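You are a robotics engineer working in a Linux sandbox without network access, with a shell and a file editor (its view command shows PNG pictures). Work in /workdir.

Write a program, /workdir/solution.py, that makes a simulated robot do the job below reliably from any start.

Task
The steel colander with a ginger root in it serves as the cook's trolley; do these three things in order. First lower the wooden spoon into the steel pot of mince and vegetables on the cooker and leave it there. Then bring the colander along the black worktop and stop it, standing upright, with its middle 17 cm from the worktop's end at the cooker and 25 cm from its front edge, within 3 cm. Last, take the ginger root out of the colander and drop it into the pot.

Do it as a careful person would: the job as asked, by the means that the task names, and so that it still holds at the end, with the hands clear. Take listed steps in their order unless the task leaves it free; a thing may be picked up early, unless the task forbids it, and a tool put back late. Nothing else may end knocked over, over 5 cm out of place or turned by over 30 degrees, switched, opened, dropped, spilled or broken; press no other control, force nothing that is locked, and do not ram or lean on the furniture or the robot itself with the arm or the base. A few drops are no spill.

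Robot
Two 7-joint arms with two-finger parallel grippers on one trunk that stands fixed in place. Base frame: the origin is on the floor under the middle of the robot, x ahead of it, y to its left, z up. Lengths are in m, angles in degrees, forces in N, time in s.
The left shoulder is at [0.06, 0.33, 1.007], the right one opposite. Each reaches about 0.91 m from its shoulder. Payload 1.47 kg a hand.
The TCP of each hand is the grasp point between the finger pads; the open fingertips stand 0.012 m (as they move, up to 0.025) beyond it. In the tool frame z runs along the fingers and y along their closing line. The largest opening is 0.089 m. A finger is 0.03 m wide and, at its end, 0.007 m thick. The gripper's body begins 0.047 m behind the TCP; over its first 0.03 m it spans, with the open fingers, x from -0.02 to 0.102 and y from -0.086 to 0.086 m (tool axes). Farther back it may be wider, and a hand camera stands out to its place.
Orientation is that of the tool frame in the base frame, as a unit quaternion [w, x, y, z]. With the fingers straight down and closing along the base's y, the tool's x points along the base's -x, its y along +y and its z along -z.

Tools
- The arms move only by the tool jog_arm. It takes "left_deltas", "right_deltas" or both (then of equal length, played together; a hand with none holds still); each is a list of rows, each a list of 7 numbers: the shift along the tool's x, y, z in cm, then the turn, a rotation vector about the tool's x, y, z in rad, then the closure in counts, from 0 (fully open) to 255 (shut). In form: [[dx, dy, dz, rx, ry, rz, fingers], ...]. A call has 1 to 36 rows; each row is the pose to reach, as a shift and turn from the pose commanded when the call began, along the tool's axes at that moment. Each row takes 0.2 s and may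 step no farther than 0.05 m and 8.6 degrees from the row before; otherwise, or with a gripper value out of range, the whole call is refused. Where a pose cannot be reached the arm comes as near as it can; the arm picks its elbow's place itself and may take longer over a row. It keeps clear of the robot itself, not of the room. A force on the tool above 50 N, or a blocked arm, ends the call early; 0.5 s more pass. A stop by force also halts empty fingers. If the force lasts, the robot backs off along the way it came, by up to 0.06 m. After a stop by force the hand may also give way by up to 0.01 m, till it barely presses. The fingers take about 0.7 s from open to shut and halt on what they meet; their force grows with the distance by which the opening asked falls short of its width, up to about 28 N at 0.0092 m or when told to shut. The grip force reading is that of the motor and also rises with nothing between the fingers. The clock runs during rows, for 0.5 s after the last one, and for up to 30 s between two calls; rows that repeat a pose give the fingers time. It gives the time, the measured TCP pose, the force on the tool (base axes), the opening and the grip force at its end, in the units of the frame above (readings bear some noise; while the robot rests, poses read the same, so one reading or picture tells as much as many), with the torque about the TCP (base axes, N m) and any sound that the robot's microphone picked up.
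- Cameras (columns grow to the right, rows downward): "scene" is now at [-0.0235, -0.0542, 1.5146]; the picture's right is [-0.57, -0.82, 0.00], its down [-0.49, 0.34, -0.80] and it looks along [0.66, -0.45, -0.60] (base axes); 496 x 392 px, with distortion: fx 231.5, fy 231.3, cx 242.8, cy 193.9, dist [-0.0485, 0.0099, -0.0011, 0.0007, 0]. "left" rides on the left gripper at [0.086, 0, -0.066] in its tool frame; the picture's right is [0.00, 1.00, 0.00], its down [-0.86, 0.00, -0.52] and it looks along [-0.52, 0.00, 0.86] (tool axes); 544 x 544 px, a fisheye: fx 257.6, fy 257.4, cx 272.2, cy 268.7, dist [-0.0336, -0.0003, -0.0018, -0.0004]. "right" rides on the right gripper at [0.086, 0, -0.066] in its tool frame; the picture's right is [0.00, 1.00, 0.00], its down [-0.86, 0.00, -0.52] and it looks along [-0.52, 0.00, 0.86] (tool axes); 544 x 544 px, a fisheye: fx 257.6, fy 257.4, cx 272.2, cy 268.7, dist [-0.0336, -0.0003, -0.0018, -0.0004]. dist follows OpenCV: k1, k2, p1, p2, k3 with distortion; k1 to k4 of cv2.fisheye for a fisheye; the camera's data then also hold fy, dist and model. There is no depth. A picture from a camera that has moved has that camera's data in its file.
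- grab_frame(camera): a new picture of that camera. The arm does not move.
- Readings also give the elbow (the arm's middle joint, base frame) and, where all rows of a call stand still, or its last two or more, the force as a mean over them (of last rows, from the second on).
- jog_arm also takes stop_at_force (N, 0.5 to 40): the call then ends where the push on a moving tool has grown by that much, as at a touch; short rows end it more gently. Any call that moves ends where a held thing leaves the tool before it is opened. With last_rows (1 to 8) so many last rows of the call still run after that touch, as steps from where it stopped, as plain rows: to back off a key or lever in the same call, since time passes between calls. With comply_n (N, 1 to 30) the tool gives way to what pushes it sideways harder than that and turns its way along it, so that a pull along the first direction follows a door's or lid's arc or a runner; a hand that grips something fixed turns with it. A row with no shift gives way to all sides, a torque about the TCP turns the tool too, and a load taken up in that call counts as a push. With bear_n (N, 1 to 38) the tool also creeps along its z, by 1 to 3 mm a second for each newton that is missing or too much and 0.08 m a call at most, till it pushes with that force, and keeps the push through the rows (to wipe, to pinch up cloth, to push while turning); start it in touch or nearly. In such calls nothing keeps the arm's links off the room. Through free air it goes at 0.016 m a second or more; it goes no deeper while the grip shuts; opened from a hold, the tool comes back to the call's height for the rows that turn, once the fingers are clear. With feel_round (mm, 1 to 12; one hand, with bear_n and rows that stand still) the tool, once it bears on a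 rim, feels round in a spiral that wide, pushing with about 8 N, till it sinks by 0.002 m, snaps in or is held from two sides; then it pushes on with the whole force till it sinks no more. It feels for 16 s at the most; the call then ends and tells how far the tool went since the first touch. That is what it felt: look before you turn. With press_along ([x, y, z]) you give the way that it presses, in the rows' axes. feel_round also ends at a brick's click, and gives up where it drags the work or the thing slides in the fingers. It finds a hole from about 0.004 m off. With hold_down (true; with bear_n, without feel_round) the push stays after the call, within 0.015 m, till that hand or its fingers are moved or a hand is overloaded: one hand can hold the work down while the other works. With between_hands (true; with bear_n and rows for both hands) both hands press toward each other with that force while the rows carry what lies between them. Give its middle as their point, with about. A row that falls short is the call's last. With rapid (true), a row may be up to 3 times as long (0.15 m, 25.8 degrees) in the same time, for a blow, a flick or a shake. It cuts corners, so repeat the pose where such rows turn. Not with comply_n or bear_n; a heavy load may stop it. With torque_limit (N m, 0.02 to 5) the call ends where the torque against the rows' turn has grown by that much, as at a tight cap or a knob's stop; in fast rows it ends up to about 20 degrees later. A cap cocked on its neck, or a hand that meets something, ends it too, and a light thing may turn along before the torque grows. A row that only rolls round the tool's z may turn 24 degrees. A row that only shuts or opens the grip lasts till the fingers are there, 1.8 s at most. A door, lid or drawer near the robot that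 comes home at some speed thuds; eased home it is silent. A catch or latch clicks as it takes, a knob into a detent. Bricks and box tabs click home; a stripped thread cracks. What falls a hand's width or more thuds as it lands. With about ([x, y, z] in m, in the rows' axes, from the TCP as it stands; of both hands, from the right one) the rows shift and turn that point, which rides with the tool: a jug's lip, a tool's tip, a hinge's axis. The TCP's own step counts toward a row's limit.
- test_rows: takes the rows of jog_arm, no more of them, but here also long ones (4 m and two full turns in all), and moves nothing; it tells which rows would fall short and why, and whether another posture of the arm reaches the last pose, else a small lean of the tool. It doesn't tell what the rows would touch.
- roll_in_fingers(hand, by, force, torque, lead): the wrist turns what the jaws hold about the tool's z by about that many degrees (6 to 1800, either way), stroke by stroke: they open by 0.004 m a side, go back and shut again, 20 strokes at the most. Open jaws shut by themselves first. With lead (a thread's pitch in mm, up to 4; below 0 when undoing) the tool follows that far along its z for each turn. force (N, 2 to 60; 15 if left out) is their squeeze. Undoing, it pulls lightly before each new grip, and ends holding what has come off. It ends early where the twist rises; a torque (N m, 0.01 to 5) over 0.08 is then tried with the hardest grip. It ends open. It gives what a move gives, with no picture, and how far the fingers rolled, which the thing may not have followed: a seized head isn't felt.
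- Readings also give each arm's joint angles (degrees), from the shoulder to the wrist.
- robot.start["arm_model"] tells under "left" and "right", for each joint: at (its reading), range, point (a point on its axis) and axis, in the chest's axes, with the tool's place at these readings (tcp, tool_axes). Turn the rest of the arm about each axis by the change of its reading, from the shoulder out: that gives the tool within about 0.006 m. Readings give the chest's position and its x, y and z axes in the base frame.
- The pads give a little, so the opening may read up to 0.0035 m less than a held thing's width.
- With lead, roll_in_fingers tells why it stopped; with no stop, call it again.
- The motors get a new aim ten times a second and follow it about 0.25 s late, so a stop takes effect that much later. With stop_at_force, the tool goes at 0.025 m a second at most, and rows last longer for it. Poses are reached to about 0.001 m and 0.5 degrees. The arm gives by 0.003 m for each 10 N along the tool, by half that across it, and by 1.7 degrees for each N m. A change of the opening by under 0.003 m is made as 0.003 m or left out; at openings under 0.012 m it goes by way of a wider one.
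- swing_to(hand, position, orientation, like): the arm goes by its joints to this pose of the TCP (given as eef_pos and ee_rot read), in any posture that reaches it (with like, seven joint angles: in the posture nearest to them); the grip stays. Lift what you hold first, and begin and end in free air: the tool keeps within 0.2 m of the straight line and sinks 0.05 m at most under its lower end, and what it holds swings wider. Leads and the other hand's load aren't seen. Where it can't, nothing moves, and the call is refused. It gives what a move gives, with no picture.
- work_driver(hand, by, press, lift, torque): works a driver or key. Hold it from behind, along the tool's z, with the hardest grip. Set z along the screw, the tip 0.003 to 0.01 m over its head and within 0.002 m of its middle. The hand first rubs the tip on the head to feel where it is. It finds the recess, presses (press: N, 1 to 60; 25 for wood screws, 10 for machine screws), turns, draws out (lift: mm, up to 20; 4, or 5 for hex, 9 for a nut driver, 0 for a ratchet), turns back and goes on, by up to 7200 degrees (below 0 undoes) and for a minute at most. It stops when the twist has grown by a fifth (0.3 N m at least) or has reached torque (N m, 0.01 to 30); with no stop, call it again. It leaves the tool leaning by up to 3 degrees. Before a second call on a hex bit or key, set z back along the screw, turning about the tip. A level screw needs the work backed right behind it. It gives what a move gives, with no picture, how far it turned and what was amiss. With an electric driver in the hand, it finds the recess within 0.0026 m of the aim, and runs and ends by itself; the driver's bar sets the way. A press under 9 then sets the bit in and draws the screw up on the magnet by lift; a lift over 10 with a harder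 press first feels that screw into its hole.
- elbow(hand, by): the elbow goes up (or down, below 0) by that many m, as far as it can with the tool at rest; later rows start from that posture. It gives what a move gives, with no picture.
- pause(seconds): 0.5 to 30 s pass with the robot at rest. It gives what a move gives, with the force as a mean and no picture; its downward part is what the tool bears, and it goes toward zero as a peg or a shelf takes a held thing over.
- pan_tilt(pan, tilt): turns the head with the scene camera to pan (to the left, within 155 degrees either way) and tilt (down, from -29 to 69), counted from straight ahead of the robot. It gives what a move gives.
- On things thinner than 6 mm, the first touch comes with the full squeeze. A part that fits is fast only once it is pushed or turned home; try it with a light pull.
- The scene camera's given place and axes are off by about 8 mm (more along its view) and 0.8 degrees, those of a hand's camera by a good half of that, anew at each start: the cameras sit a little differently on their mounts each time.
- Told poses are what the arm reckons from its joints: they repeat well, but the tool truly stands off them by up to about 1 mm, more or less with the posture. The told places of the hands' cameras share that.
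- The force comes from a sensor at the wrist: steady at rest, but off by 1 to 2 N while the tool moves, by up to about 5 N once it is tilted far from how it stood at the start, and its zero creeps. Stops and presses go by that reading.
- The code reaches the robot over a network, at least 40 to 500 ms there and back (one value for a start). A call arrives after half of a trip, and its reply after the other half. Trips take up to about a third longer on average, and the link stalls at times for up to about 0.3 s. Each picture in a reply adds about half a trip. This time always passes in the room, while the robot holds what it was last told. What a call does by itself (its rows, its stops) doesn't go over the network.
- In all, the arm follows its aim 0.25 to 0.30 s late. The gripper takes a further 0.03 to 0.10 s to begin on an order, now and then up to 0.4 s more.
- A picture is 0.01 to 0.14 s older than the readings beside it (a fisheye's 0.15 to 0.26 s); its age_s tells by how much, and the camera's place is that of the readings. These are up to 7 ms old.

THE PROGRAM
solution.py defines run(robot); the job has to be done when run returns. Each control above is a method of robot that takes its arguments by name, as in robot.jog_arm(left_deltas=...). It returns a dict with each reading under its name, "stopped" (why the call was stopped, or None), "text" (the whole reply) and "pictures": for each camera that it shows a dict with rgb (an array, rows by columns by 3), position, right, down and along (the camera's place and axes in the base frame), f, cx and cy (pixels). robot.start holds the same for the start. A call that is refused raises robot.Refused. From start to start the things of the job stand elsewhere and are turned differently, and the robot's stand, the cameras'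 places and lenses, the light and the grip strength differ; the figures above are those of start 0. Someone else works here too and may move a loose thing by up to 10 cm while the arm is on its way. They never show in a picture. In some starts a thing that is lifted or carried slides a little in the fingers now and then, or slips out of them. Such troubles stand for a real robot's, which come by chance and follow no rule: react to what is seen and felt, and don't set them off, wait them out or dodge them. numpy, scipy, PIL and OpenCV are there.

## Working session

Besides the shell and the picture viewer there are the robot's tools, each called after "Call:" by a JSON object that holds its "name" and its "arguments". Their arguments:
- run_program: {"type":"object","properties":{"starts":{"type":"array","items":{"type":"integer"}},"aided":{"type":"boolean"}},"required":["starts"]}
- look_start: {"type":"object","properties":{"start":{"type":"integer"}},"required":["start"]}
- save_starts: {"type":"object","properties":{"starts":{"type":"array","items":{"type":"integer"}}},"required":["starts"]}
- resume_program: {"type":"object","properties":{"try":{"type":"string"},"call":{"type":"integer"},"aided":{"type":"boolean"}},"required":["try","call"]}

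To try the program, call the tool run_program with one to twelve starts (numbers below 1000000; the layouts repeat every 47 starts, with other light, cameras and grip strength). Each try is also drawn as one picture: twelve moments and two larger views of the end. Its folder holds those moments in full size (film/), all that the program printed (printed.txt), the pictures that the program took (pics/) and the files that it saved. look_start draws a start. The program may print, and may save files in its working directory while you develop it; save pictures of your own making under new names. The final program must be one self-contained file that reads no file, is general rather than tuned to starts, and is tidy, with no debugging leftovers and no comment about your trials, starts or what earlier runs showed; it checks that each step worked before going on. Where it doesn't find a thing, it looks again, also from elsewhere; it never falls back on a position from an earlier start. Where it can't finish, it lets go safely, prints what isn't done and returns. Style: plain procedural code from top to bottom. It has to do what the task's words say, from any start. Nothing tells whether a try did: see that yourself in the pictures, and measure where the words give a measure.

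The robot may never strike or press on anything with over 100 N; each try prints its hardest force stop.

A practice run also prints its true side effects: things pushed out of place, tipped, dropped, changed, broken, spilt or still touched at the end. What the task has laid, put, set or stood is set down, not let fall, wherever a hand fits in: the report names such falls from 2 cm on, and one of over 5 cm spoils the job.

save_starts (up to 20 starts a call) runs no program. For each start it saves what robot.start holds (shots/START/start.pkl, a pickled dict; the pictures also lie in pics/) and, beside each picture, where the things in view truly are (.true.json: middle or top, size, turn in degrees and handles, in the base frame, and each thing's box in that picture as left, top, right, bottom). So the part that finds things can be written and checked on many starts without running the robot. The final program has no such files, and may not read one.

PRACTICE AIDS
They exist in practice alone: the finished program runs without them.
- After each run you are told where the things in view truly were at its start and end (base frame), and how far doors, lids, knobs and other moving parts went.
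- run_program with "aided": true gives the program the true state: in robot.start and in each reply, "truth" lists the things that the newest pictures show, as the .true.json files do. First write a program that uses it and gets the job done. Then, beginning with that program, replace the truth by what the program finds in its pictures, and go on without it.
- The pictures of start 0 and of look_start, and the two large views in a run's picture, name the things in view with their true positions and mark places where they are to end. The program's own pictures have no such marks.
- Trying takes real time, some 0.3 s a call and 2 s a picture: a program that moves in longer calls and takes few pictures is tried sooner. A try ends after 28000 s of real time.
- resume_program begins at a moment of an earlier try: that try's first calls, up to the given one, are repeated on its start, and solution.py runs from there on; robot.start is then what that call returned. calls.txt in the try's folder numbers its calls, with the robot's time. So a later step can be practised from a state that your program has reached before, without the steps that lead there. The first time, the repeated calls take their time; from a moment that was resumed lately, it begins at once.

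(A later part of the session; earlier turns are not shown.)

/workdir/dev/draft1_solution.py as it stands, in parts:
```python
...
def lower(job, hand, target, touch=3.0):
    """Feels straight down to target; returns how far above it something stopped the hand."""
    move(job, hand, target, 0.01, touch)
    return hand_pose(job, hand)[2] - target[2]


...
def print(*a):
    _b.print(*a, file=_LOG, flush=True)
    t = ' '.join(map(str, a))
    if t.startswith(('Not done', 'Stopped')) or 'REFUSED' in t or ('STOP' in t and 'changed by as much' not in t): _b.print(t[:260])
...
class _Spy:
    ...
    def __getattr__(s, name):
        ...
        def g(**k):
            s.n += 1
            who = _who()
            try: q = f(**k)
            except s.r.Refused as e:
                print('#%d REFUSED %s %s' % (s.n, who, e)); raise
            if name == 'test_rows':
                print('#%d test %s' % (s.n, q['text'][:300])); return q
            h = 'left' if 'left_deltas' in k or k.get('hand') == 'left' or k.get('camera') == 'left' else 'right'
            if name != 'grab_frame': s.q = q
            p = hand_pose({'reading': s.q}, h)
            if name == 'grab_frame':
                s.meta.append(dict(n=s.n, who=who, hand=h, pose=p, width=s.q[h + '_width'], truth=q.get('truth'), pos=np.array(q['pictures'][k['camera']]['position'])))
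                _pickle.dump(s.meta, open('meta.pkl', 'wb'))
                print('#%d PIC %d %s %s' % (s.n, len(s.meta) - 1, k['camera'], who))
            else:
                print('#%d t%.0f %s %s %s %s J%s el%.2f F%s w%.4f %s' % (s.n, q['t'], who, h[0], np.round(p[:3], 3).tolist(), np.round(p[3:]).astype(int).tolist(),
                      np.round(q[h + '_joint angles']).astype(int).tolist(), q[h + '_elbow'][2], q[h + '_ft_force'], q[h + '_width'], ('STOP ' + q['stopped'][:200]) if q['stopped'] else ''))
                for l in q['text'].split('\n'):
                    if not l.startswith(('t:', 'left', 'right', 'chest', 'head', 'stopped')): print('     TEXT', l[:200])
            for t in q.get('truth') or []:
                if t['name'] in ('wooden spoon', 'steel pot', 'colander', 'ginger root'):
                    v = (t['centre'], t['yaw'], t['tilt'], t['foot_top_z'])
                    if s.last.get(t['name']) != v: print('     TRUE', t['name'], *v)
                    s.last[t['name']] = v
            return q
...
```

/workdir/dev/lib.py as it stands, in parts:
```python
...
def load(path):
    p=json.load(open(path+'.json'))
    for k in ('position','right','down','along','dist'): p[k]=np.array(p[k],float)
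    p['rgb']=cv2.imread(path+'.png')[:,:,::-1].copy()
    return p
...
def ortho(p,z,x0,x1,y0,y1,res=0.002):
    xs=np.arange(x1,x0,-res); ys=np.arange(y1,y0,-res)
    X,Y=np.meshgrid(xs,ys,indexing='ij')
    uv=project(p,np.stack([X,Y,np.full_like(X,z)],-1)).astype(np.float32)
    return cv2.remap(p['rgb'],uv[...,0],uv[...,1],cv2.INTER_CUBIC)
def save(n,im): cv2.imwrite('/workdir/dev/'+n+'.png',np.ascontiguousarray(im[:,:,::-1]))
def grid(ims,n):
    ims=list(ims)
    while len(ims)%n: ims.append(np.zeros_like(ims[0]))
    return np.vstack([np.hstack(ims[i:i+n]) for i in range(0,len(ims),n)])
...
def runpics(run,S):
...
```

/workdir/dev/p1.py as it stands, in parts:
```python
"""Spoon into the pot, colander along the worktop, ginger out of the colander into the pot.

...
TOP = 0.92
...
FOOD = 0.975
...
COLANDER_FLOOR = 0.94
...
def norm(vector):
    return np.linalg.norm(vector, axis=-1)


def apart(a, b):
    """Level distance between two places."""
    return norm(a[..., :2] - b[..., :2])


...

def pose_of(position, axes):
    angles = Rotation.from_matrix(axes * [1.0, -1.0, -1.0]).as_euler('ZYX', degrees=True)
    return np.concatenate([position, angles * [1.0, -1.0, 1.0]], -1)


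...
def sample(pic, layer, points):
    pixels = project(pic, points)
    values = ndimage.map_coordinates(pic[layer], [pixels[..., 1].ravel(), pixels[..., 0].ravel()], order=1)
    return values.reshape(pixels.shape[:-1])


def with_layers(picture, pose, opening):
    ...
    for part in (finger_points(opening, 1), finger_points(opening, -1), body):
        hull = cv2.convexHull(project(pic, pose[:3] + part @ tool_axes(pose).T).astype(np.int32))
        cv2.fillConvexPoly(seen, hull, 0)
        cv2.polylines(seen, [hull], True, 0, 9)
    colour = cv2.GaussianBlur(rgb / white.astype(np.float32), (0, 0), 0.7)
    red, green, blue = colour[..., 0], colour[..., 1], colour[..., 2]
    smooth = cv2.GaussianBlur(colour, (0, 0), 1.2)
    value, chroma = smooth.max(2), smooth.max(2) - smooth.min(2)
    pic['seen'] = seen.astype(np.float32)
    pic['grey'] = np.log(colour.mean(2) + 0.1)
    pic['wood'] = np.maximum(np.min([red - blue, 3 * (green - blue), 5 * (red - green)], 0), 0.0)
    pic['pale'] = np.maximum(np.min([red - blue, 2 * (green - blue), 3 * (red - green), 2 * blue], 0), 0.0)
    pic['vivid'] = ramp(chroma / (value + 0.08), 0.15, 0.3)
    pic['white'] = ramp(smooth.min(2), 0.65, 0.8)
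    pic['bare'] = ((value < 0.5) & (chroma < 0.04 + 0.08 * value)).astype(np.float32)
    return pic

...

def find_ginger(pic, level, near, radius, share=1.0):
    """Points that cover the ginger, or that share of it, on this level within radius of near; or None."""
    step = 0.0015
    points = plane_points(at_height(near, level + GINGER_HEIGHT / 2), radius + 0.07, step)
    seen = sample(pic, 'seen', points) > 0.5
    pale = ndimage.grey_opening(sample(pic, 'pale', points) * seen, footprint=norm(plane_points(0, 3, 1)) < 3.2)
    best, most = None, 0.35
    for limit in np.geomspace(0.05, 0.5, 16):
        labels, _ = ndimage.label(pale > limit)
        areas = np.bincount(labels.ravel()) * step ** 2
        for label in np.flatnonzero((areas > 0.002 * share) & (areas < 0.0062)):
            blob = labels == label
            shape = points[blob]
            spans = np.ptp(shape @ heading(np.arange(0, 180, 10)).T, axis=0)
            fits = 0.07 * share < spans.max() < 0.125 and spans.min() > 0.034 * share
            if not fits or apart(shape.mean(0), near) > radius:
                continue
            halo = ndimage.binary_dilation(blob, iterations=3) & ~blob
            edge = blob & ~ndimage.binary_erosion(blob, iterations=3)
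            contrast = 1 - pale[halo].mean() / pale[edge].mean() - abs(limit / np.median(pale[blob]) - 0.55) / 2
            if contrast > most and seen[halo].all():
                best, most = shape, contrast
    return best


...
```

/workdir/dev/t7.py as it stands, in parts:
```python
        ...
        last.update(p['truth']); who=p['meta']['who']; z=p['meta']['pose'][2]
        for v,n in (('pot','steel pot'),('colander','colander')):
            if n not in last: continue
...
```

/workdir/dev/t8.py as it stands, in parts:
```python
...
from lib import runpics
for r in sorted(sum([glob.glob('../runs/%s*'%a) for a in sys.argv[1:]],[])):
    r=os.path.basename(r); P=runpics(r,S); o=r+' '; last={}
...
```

```bash
cd /workdir/dev; cat > t9.py <<'EOF'
import sys,glob,os,time
import p1 as S
from p1 import *
from lib import runpics,save,grid,ortho
ims=[]
for r in sorted(sum([glob.glob('../runs/%s*'%a) for a in sys.argv[1:]],[])):
    r=os.path.basename(r); P=runpics(r,S); o=r+' '; last={}
    for p in P:
        for k,v in p['truth'].items(): last.setdefault(k,v)
    for i,p in enumerate(P):
        last.update(p['truth']); who=p['meta']['who']
        if p['meta']['pose'][2]<1.2 or p['meta']['width']<.08: continue
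        g=np.array(last['ginger root']['centre']); col=np.array(last['colander']['centre']); pot=np.array(last['steel pot']['centre'])
        for tag,level,near,radius,share in (('C',COLANDER_FLOOR,col,.068,1),('P',FOOD,pot,.125,.6),('T',TOP,p['position'],.35,1),('B',TOP,col,.2,.4)):
            if apart(near,p['position'])>.45: continue
            sh=find_ginger(p,level,near,radius,share)
            if sh is None: continue
            e=apart(sh.mean(0),g)
            if e>.04:
                o+=' %d%s:FALSE'%(i,tag); c=sh.mean(0)
                a=ortho(p,c[2],c[0]-.1,c[0]+.1,c[1]-.1,c[1]+.1,.0016)[:124,:124].copy(); cv2.putText(a,r.split('start')[1]+' %d%s'%(i,tag),(2,12),0,.4,(255,255,0)); ims.append(a)
            else: o+=' %d%s'%(i,tag.lower())
    print(o,flush=True)
if ims: save('v',grid(ims[:64],8))
EOF
python t9.py 011 012
```

```text
011_start1  1T:FALSE 1B:FALSE 3T:FALSE 3B:FALSE 4T:FALSE 4b 13B:FALSE 15t 23c 23t 23b 25c 25T:FALSE 25b 31p 31t
011_start2  1T:FALSE 3T:FALSE 20P:FALSE 20T:FALSE 23t 31c 31t 31b 33c 33t 33b 34c 34P:FALSE 34T:FALSE 34b 40p 40t
011_start3  1B:FALSE 3B:FALSE 4T:FALSE 4b 6T:FALSE 6b 15T:FALSE 15B:FALSE 17t 25c 25t 25b 27c 27T:FALSE 27b 33p 33t
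011_start4  3T:FALSE 4T:FALSE 4b 15t 23c 23t 23b 25c 25T:FALSE 25b 31p 31t
011_start5  1T:FALSE 1B:FALSE 3T:FALSE 3B:FALSE 4B:FALSE 13T:FALSE 13B:FALSE 15t 23c 23t 23b 25c 25T:FALSE 25b 31p 31t
011_start6  1b 2P:FALSE 3T:FALSE 3B:FALSE 4T:FALSE 4B:FALSE 13T:FALSE 13B:FALSE 15t 16t 24c 24T:FALSE 24b 26c 26T:FALSE 26b 32p 32t
011_start7  1T:FALSE 1B:FALSE 3T:FALSE 3B:FALSE 4b 12P:FALSE 12T:FALSE 13T:FALSE 13B:FALSE 15t 23c 23t 23b 25c 25T:FALSE 25b
011_start8  1B:FALSE 3T:FALSE 3B:FALSE 13T:FALSE 13B:FALSE 15t 23c 23T:FALSE 23b 25c 25T:FALSE 25b 31p 31t
012_start10  1T:FALSE 1B:FALSE 3T:FALSE 3B:FALSE 4T:FALSE 4b 13T:FALSE 13B:FALSE 15t 23c 23T:FALSE 23b 25c 25T:FALSE 25b 31p 31t
012_start11  1B:FALSE 3T:FALSE 3B:FALSE 4b 13T:FALSE 13B:FALSE 15t 23c 23T:FALSE 23b 25c 25T:FALSE 25b 26c 26T:FALSE 26b 27c 27T:FALSE 27b 28c 28T:FALSE 28b 29c 29T:FALSE 29b
012_start12  2P:FALSE 3T:FALSE 4T:FALSE 4B:FALSE 13T:FALSE 15t 23c 23t 23b 25c 25T:FALSE 25b 31p 31t
012_start13  1T:FALSE 1B:FALSE 3T:FALSE 3B:FALSE 4t 4b 13T:FALSE 13B:FALSE 15T:FALSE 23c 23T:FALSE 23b 25c 25T:FALSE 25b 31p 31t
012_start14  3B:FALSE 4b 13T:FALSE 13B:FALSE 15t 23c 23T:FALSE 23b
012_start15  1b 3T:FALSE 3B:FALSE 4t 4b 13T:FALSE 13B:FALSE 15t 23c 23t 23b 25c 25T:FALSE 25b 31p 31t
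012_start16  1b 3T:FALSE 3B:FALSE 4t 4b 12P:FALSE 13B:FALSE 15t 20T:FALSE 20b 22t 30c 30T:FALSE 30b 32c 32T:FALSE 32b 38p 38t
012_start17  1T:FALSE 1B:FALSE 3T:FALSE 3B:FALSE 4t 4b 8t 8b 16P:FALSE 17T:FALSE 17B:FALSE 19t 24T:FALSE 24b 26t 34c 34P:FALSE 34t 34b 36c 36T:FALSE 36b 42p 42t
012_start18  3T:FALSE 13T:FALSE 15t 23c 23t 23b 25c 25t 25b
012_start19  1T:FALSE 3T:FALSE 3B:FALSE 4T:FALSE 13T:FALSE 13B:FALSE 15t 22t 22b
012_start37  0b 1T:FALSE 1B:FALSE 3B:FALSE 13B:FALSE 15t 23c 23t 23b 25c 25t 25b 31p 31t
012_start9  1b 3T:FALSE 3B:FALSE 8T:FALSE 8B:FALSE 17T:FALSE 17B:FALSE 19t 27c 27t 27b 29c 29T:FALSE 29b 35p 35t
```

View /workdir/dev/v.png

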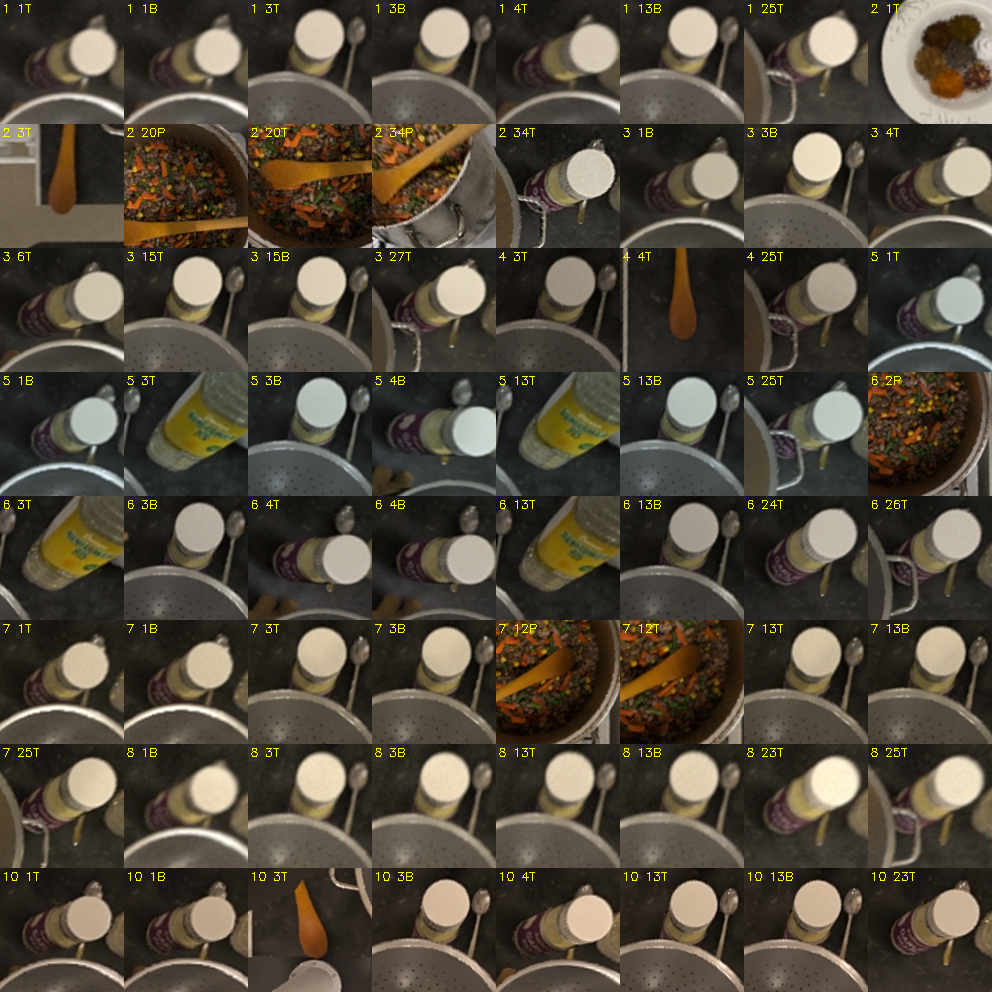

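```bash
cd /workdir/dev; sed -i "s/    pic\['seen'\] = seen.astype(np.float32)/    pic['seen'] = seen.astype(np.float32)\n    pic['R'], pic['G'], pic['B'] = red, green, blue/" p1.py
cat > t10.py <<'EOF'
import sys,glob,os,time,pickle
import p1 as S
from p1 import *
from lib import runpics,save,grid,ortho
D=[]
for r in sorted(sum([glob.glob('../runs/%s*'%a) for a in sys.argv[1:]],[])):
    r=os.path.basename(r); P=runpics(r,S); last={}
    for p in P:
        for k,v in p['truth'].items(): last.setdefault(k,v)
    for i,p in enumerate(P):
        last.update(p['truth']); who=p['meta']['who']
        if p['meta']['width']<.08: continue
        g=np.array(last['ginger root']['centre']); col=np.array(last['colander']['centre']); pot=np.array(last['steel pot']['centre'])
        for tag,level,near,radius,share in (('C',COLANDER_FLOOR,col,.068,1),('P',FOOD,pot,.125,.6),('T',TOP,p['position'],.35,1),('B',TOP,col,.2,.4),('G',g[2]-.014,g,.05,.4)):
            if apart(near,p['position'])>.45: continue
            sh=find_ginger(p,level,near,radius,share)
            if sh is None: continue
            e=apart(sh.mean(0),g)
            c=np.stack([sample(p,k,sh) for k in 'RGB'],-1)
            D.append((r,i,tag,e,c,p['meta']['pose'][2],sh.mean(0)-g))
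pickle.dump(D,open('/tmp/blobs.pkl','wb'))
EOF
python t10.py 011 012
cat > /tmp/pl.py <<'EOF'
import pickle,numpy as np,cv2
D=pickle.load(open('/tmp/blobs.pkl','rb'))
im=np.full((500,1000,3),255,np.uint8)
for r,i,tag,e,c,z,d in D:
    m=np.median(c,0); sat=(m[0]-m[2])/m[0]; hue=(m[0]-m[1])/max(m[0]-m[2],1e-3)
    ch=c/c.sum(1,keepdims=True); var=np.linalg.norm(ch-np.median(ch,0),axis=1).mean()
    col=(0,160,0) if e<.04 else ((255,0,0) if tag=='P' else (0,0,255))
    cv2.circle(im,(int(sat*500),int(500-hue*500)),2,col,-1)
    cv2.circle(im,(500+int(m[0]*400),int(500-var*4000)),2,col,-1)
for t in range(1,10):
    cv2.line(im,(t*50,490),(t*50,500),(0,0,0)); cv2.line(im,(0,t*50),(8,t*50),(0,0,0))
    cv2.line(im,(500+t*40,490),(500+t*40,500),(0,0,0)); cv2.line(im,(500,500-t*40),(508,500-t*40),(0,0,0))
cv2.line(im,(500,0),(500,500),(0,0,0))
cv2.imwrite('/workdir/dev/v.png',im)
EOF
python /tmp/pl.py
```

```text
(no output)
```

View /workdir/dev/v.png

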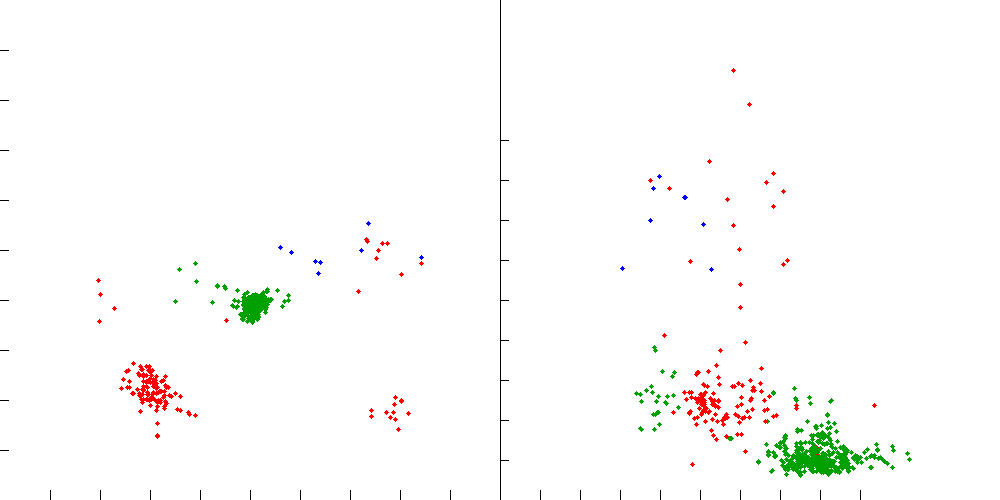

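```bash
cd /workdir/dev; python - <<'EOF'
s=open('p1.py').read()
s=s.replace("    pic['R'], pic['G'], pic['B'] = red, green, blue\n","    pic['red'], pic['green'], pic['blue'] = red, green, blue\n")
s=s.replace('''def find_ginger(pic, level, near, radius, share=1.0):''','''def has_ginger_colour(pic, points):
    colours = np.stack([sample(pic, layer, points) for layer in ('red', 'green', 'blue')], -1) + 0.001
    colours /= colours.sum(1, keepdims=True)
    red, green, blue = np.median(colours, 0)
    even = norm(colours - [red, green, blue]).mean() < 0.045
    return even and 0.36 < blue / red < 0.66 and 0.31 < (red - green) / (red - blue) < 0.48


def find_ginger(pic, level, near, radius, share=1.0):''')
s=s.replace("if not fits or apart(shape.mean(0), near) > radius:","if not fits or apart(shape.mean(0), near) > radius or not has_ginger_colour(pic, shape):")
open('p1.py','w').write(s)
EOF
grep -n "pic\['red'\]" p1.py; python t9.py 011 012
```

```text
207:    pic['red'], pic['green'], pic['blue'] = red, green, blue
011_start1  4b 15t 23c 23t 23b 25c 25t 25b 31p 31t
011_start2  23t 31c 31t 31b 33c 33t 33b 34c 34t 34b 40p 40t
011_start3  17t 25c 25t 25b 27c 27t 27b 33p 33t
011_start4  4b 15t 23c 23t 23b 25c 25t 25b 31p 31t
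011_start5  15t 23c 23t 23b 25c 25t 25b 31p 31t
011_start6  1b 4t 4b 15t 16t 24c 24t 24b 26c 26t 26b 32p 32t
011_start7  4b 15t 23c 23t 23b 25c 25t 25b
011_start8  15t 23c 23t 23b 25c 25t 25b 31p 31t
012_start10  4b 15t 23c 23t 23b 25c 25t 25b 31p 31t
012_start11  1b 4b 15t 23c 23t 23b 25c 25t 25b 26c 26t 26b 27c 27t 27b 28c 28t 28b 29c 29t 29b
012_start12  4t 4b 15t 23c 23t 23b 25c 25t 25b 31p 31t
012_start13  4t 4b 15t 23c 23t 23b 25c 25t 25b 31p 31t
012_start14  4b 15t 23c 23t 23b
012_start15  4t 4b 15t 23c 23t 23b 25c 25t 25b 31p 31t
012_start16  1b 4t 4b 15t 20t 20b 22t 30c 30t 30b 32c 32t 32b 38p 38t
012_start17  4t 4b 8t 8b 19t 24t 24b 26t 34c 34t 34b 36c 36t 36b 42p 42t
012_start18  15t 23c 23t 23b 25c 25t 25b
012_start19  15t 22t 22b
012_start37  0b 1B:FALSE 15t 23c 23t 23b 25c 25t 25b 31p 31t
012_start9  1b 19t 27c 27t 27b 29c 29t 29b 35p 35t
```

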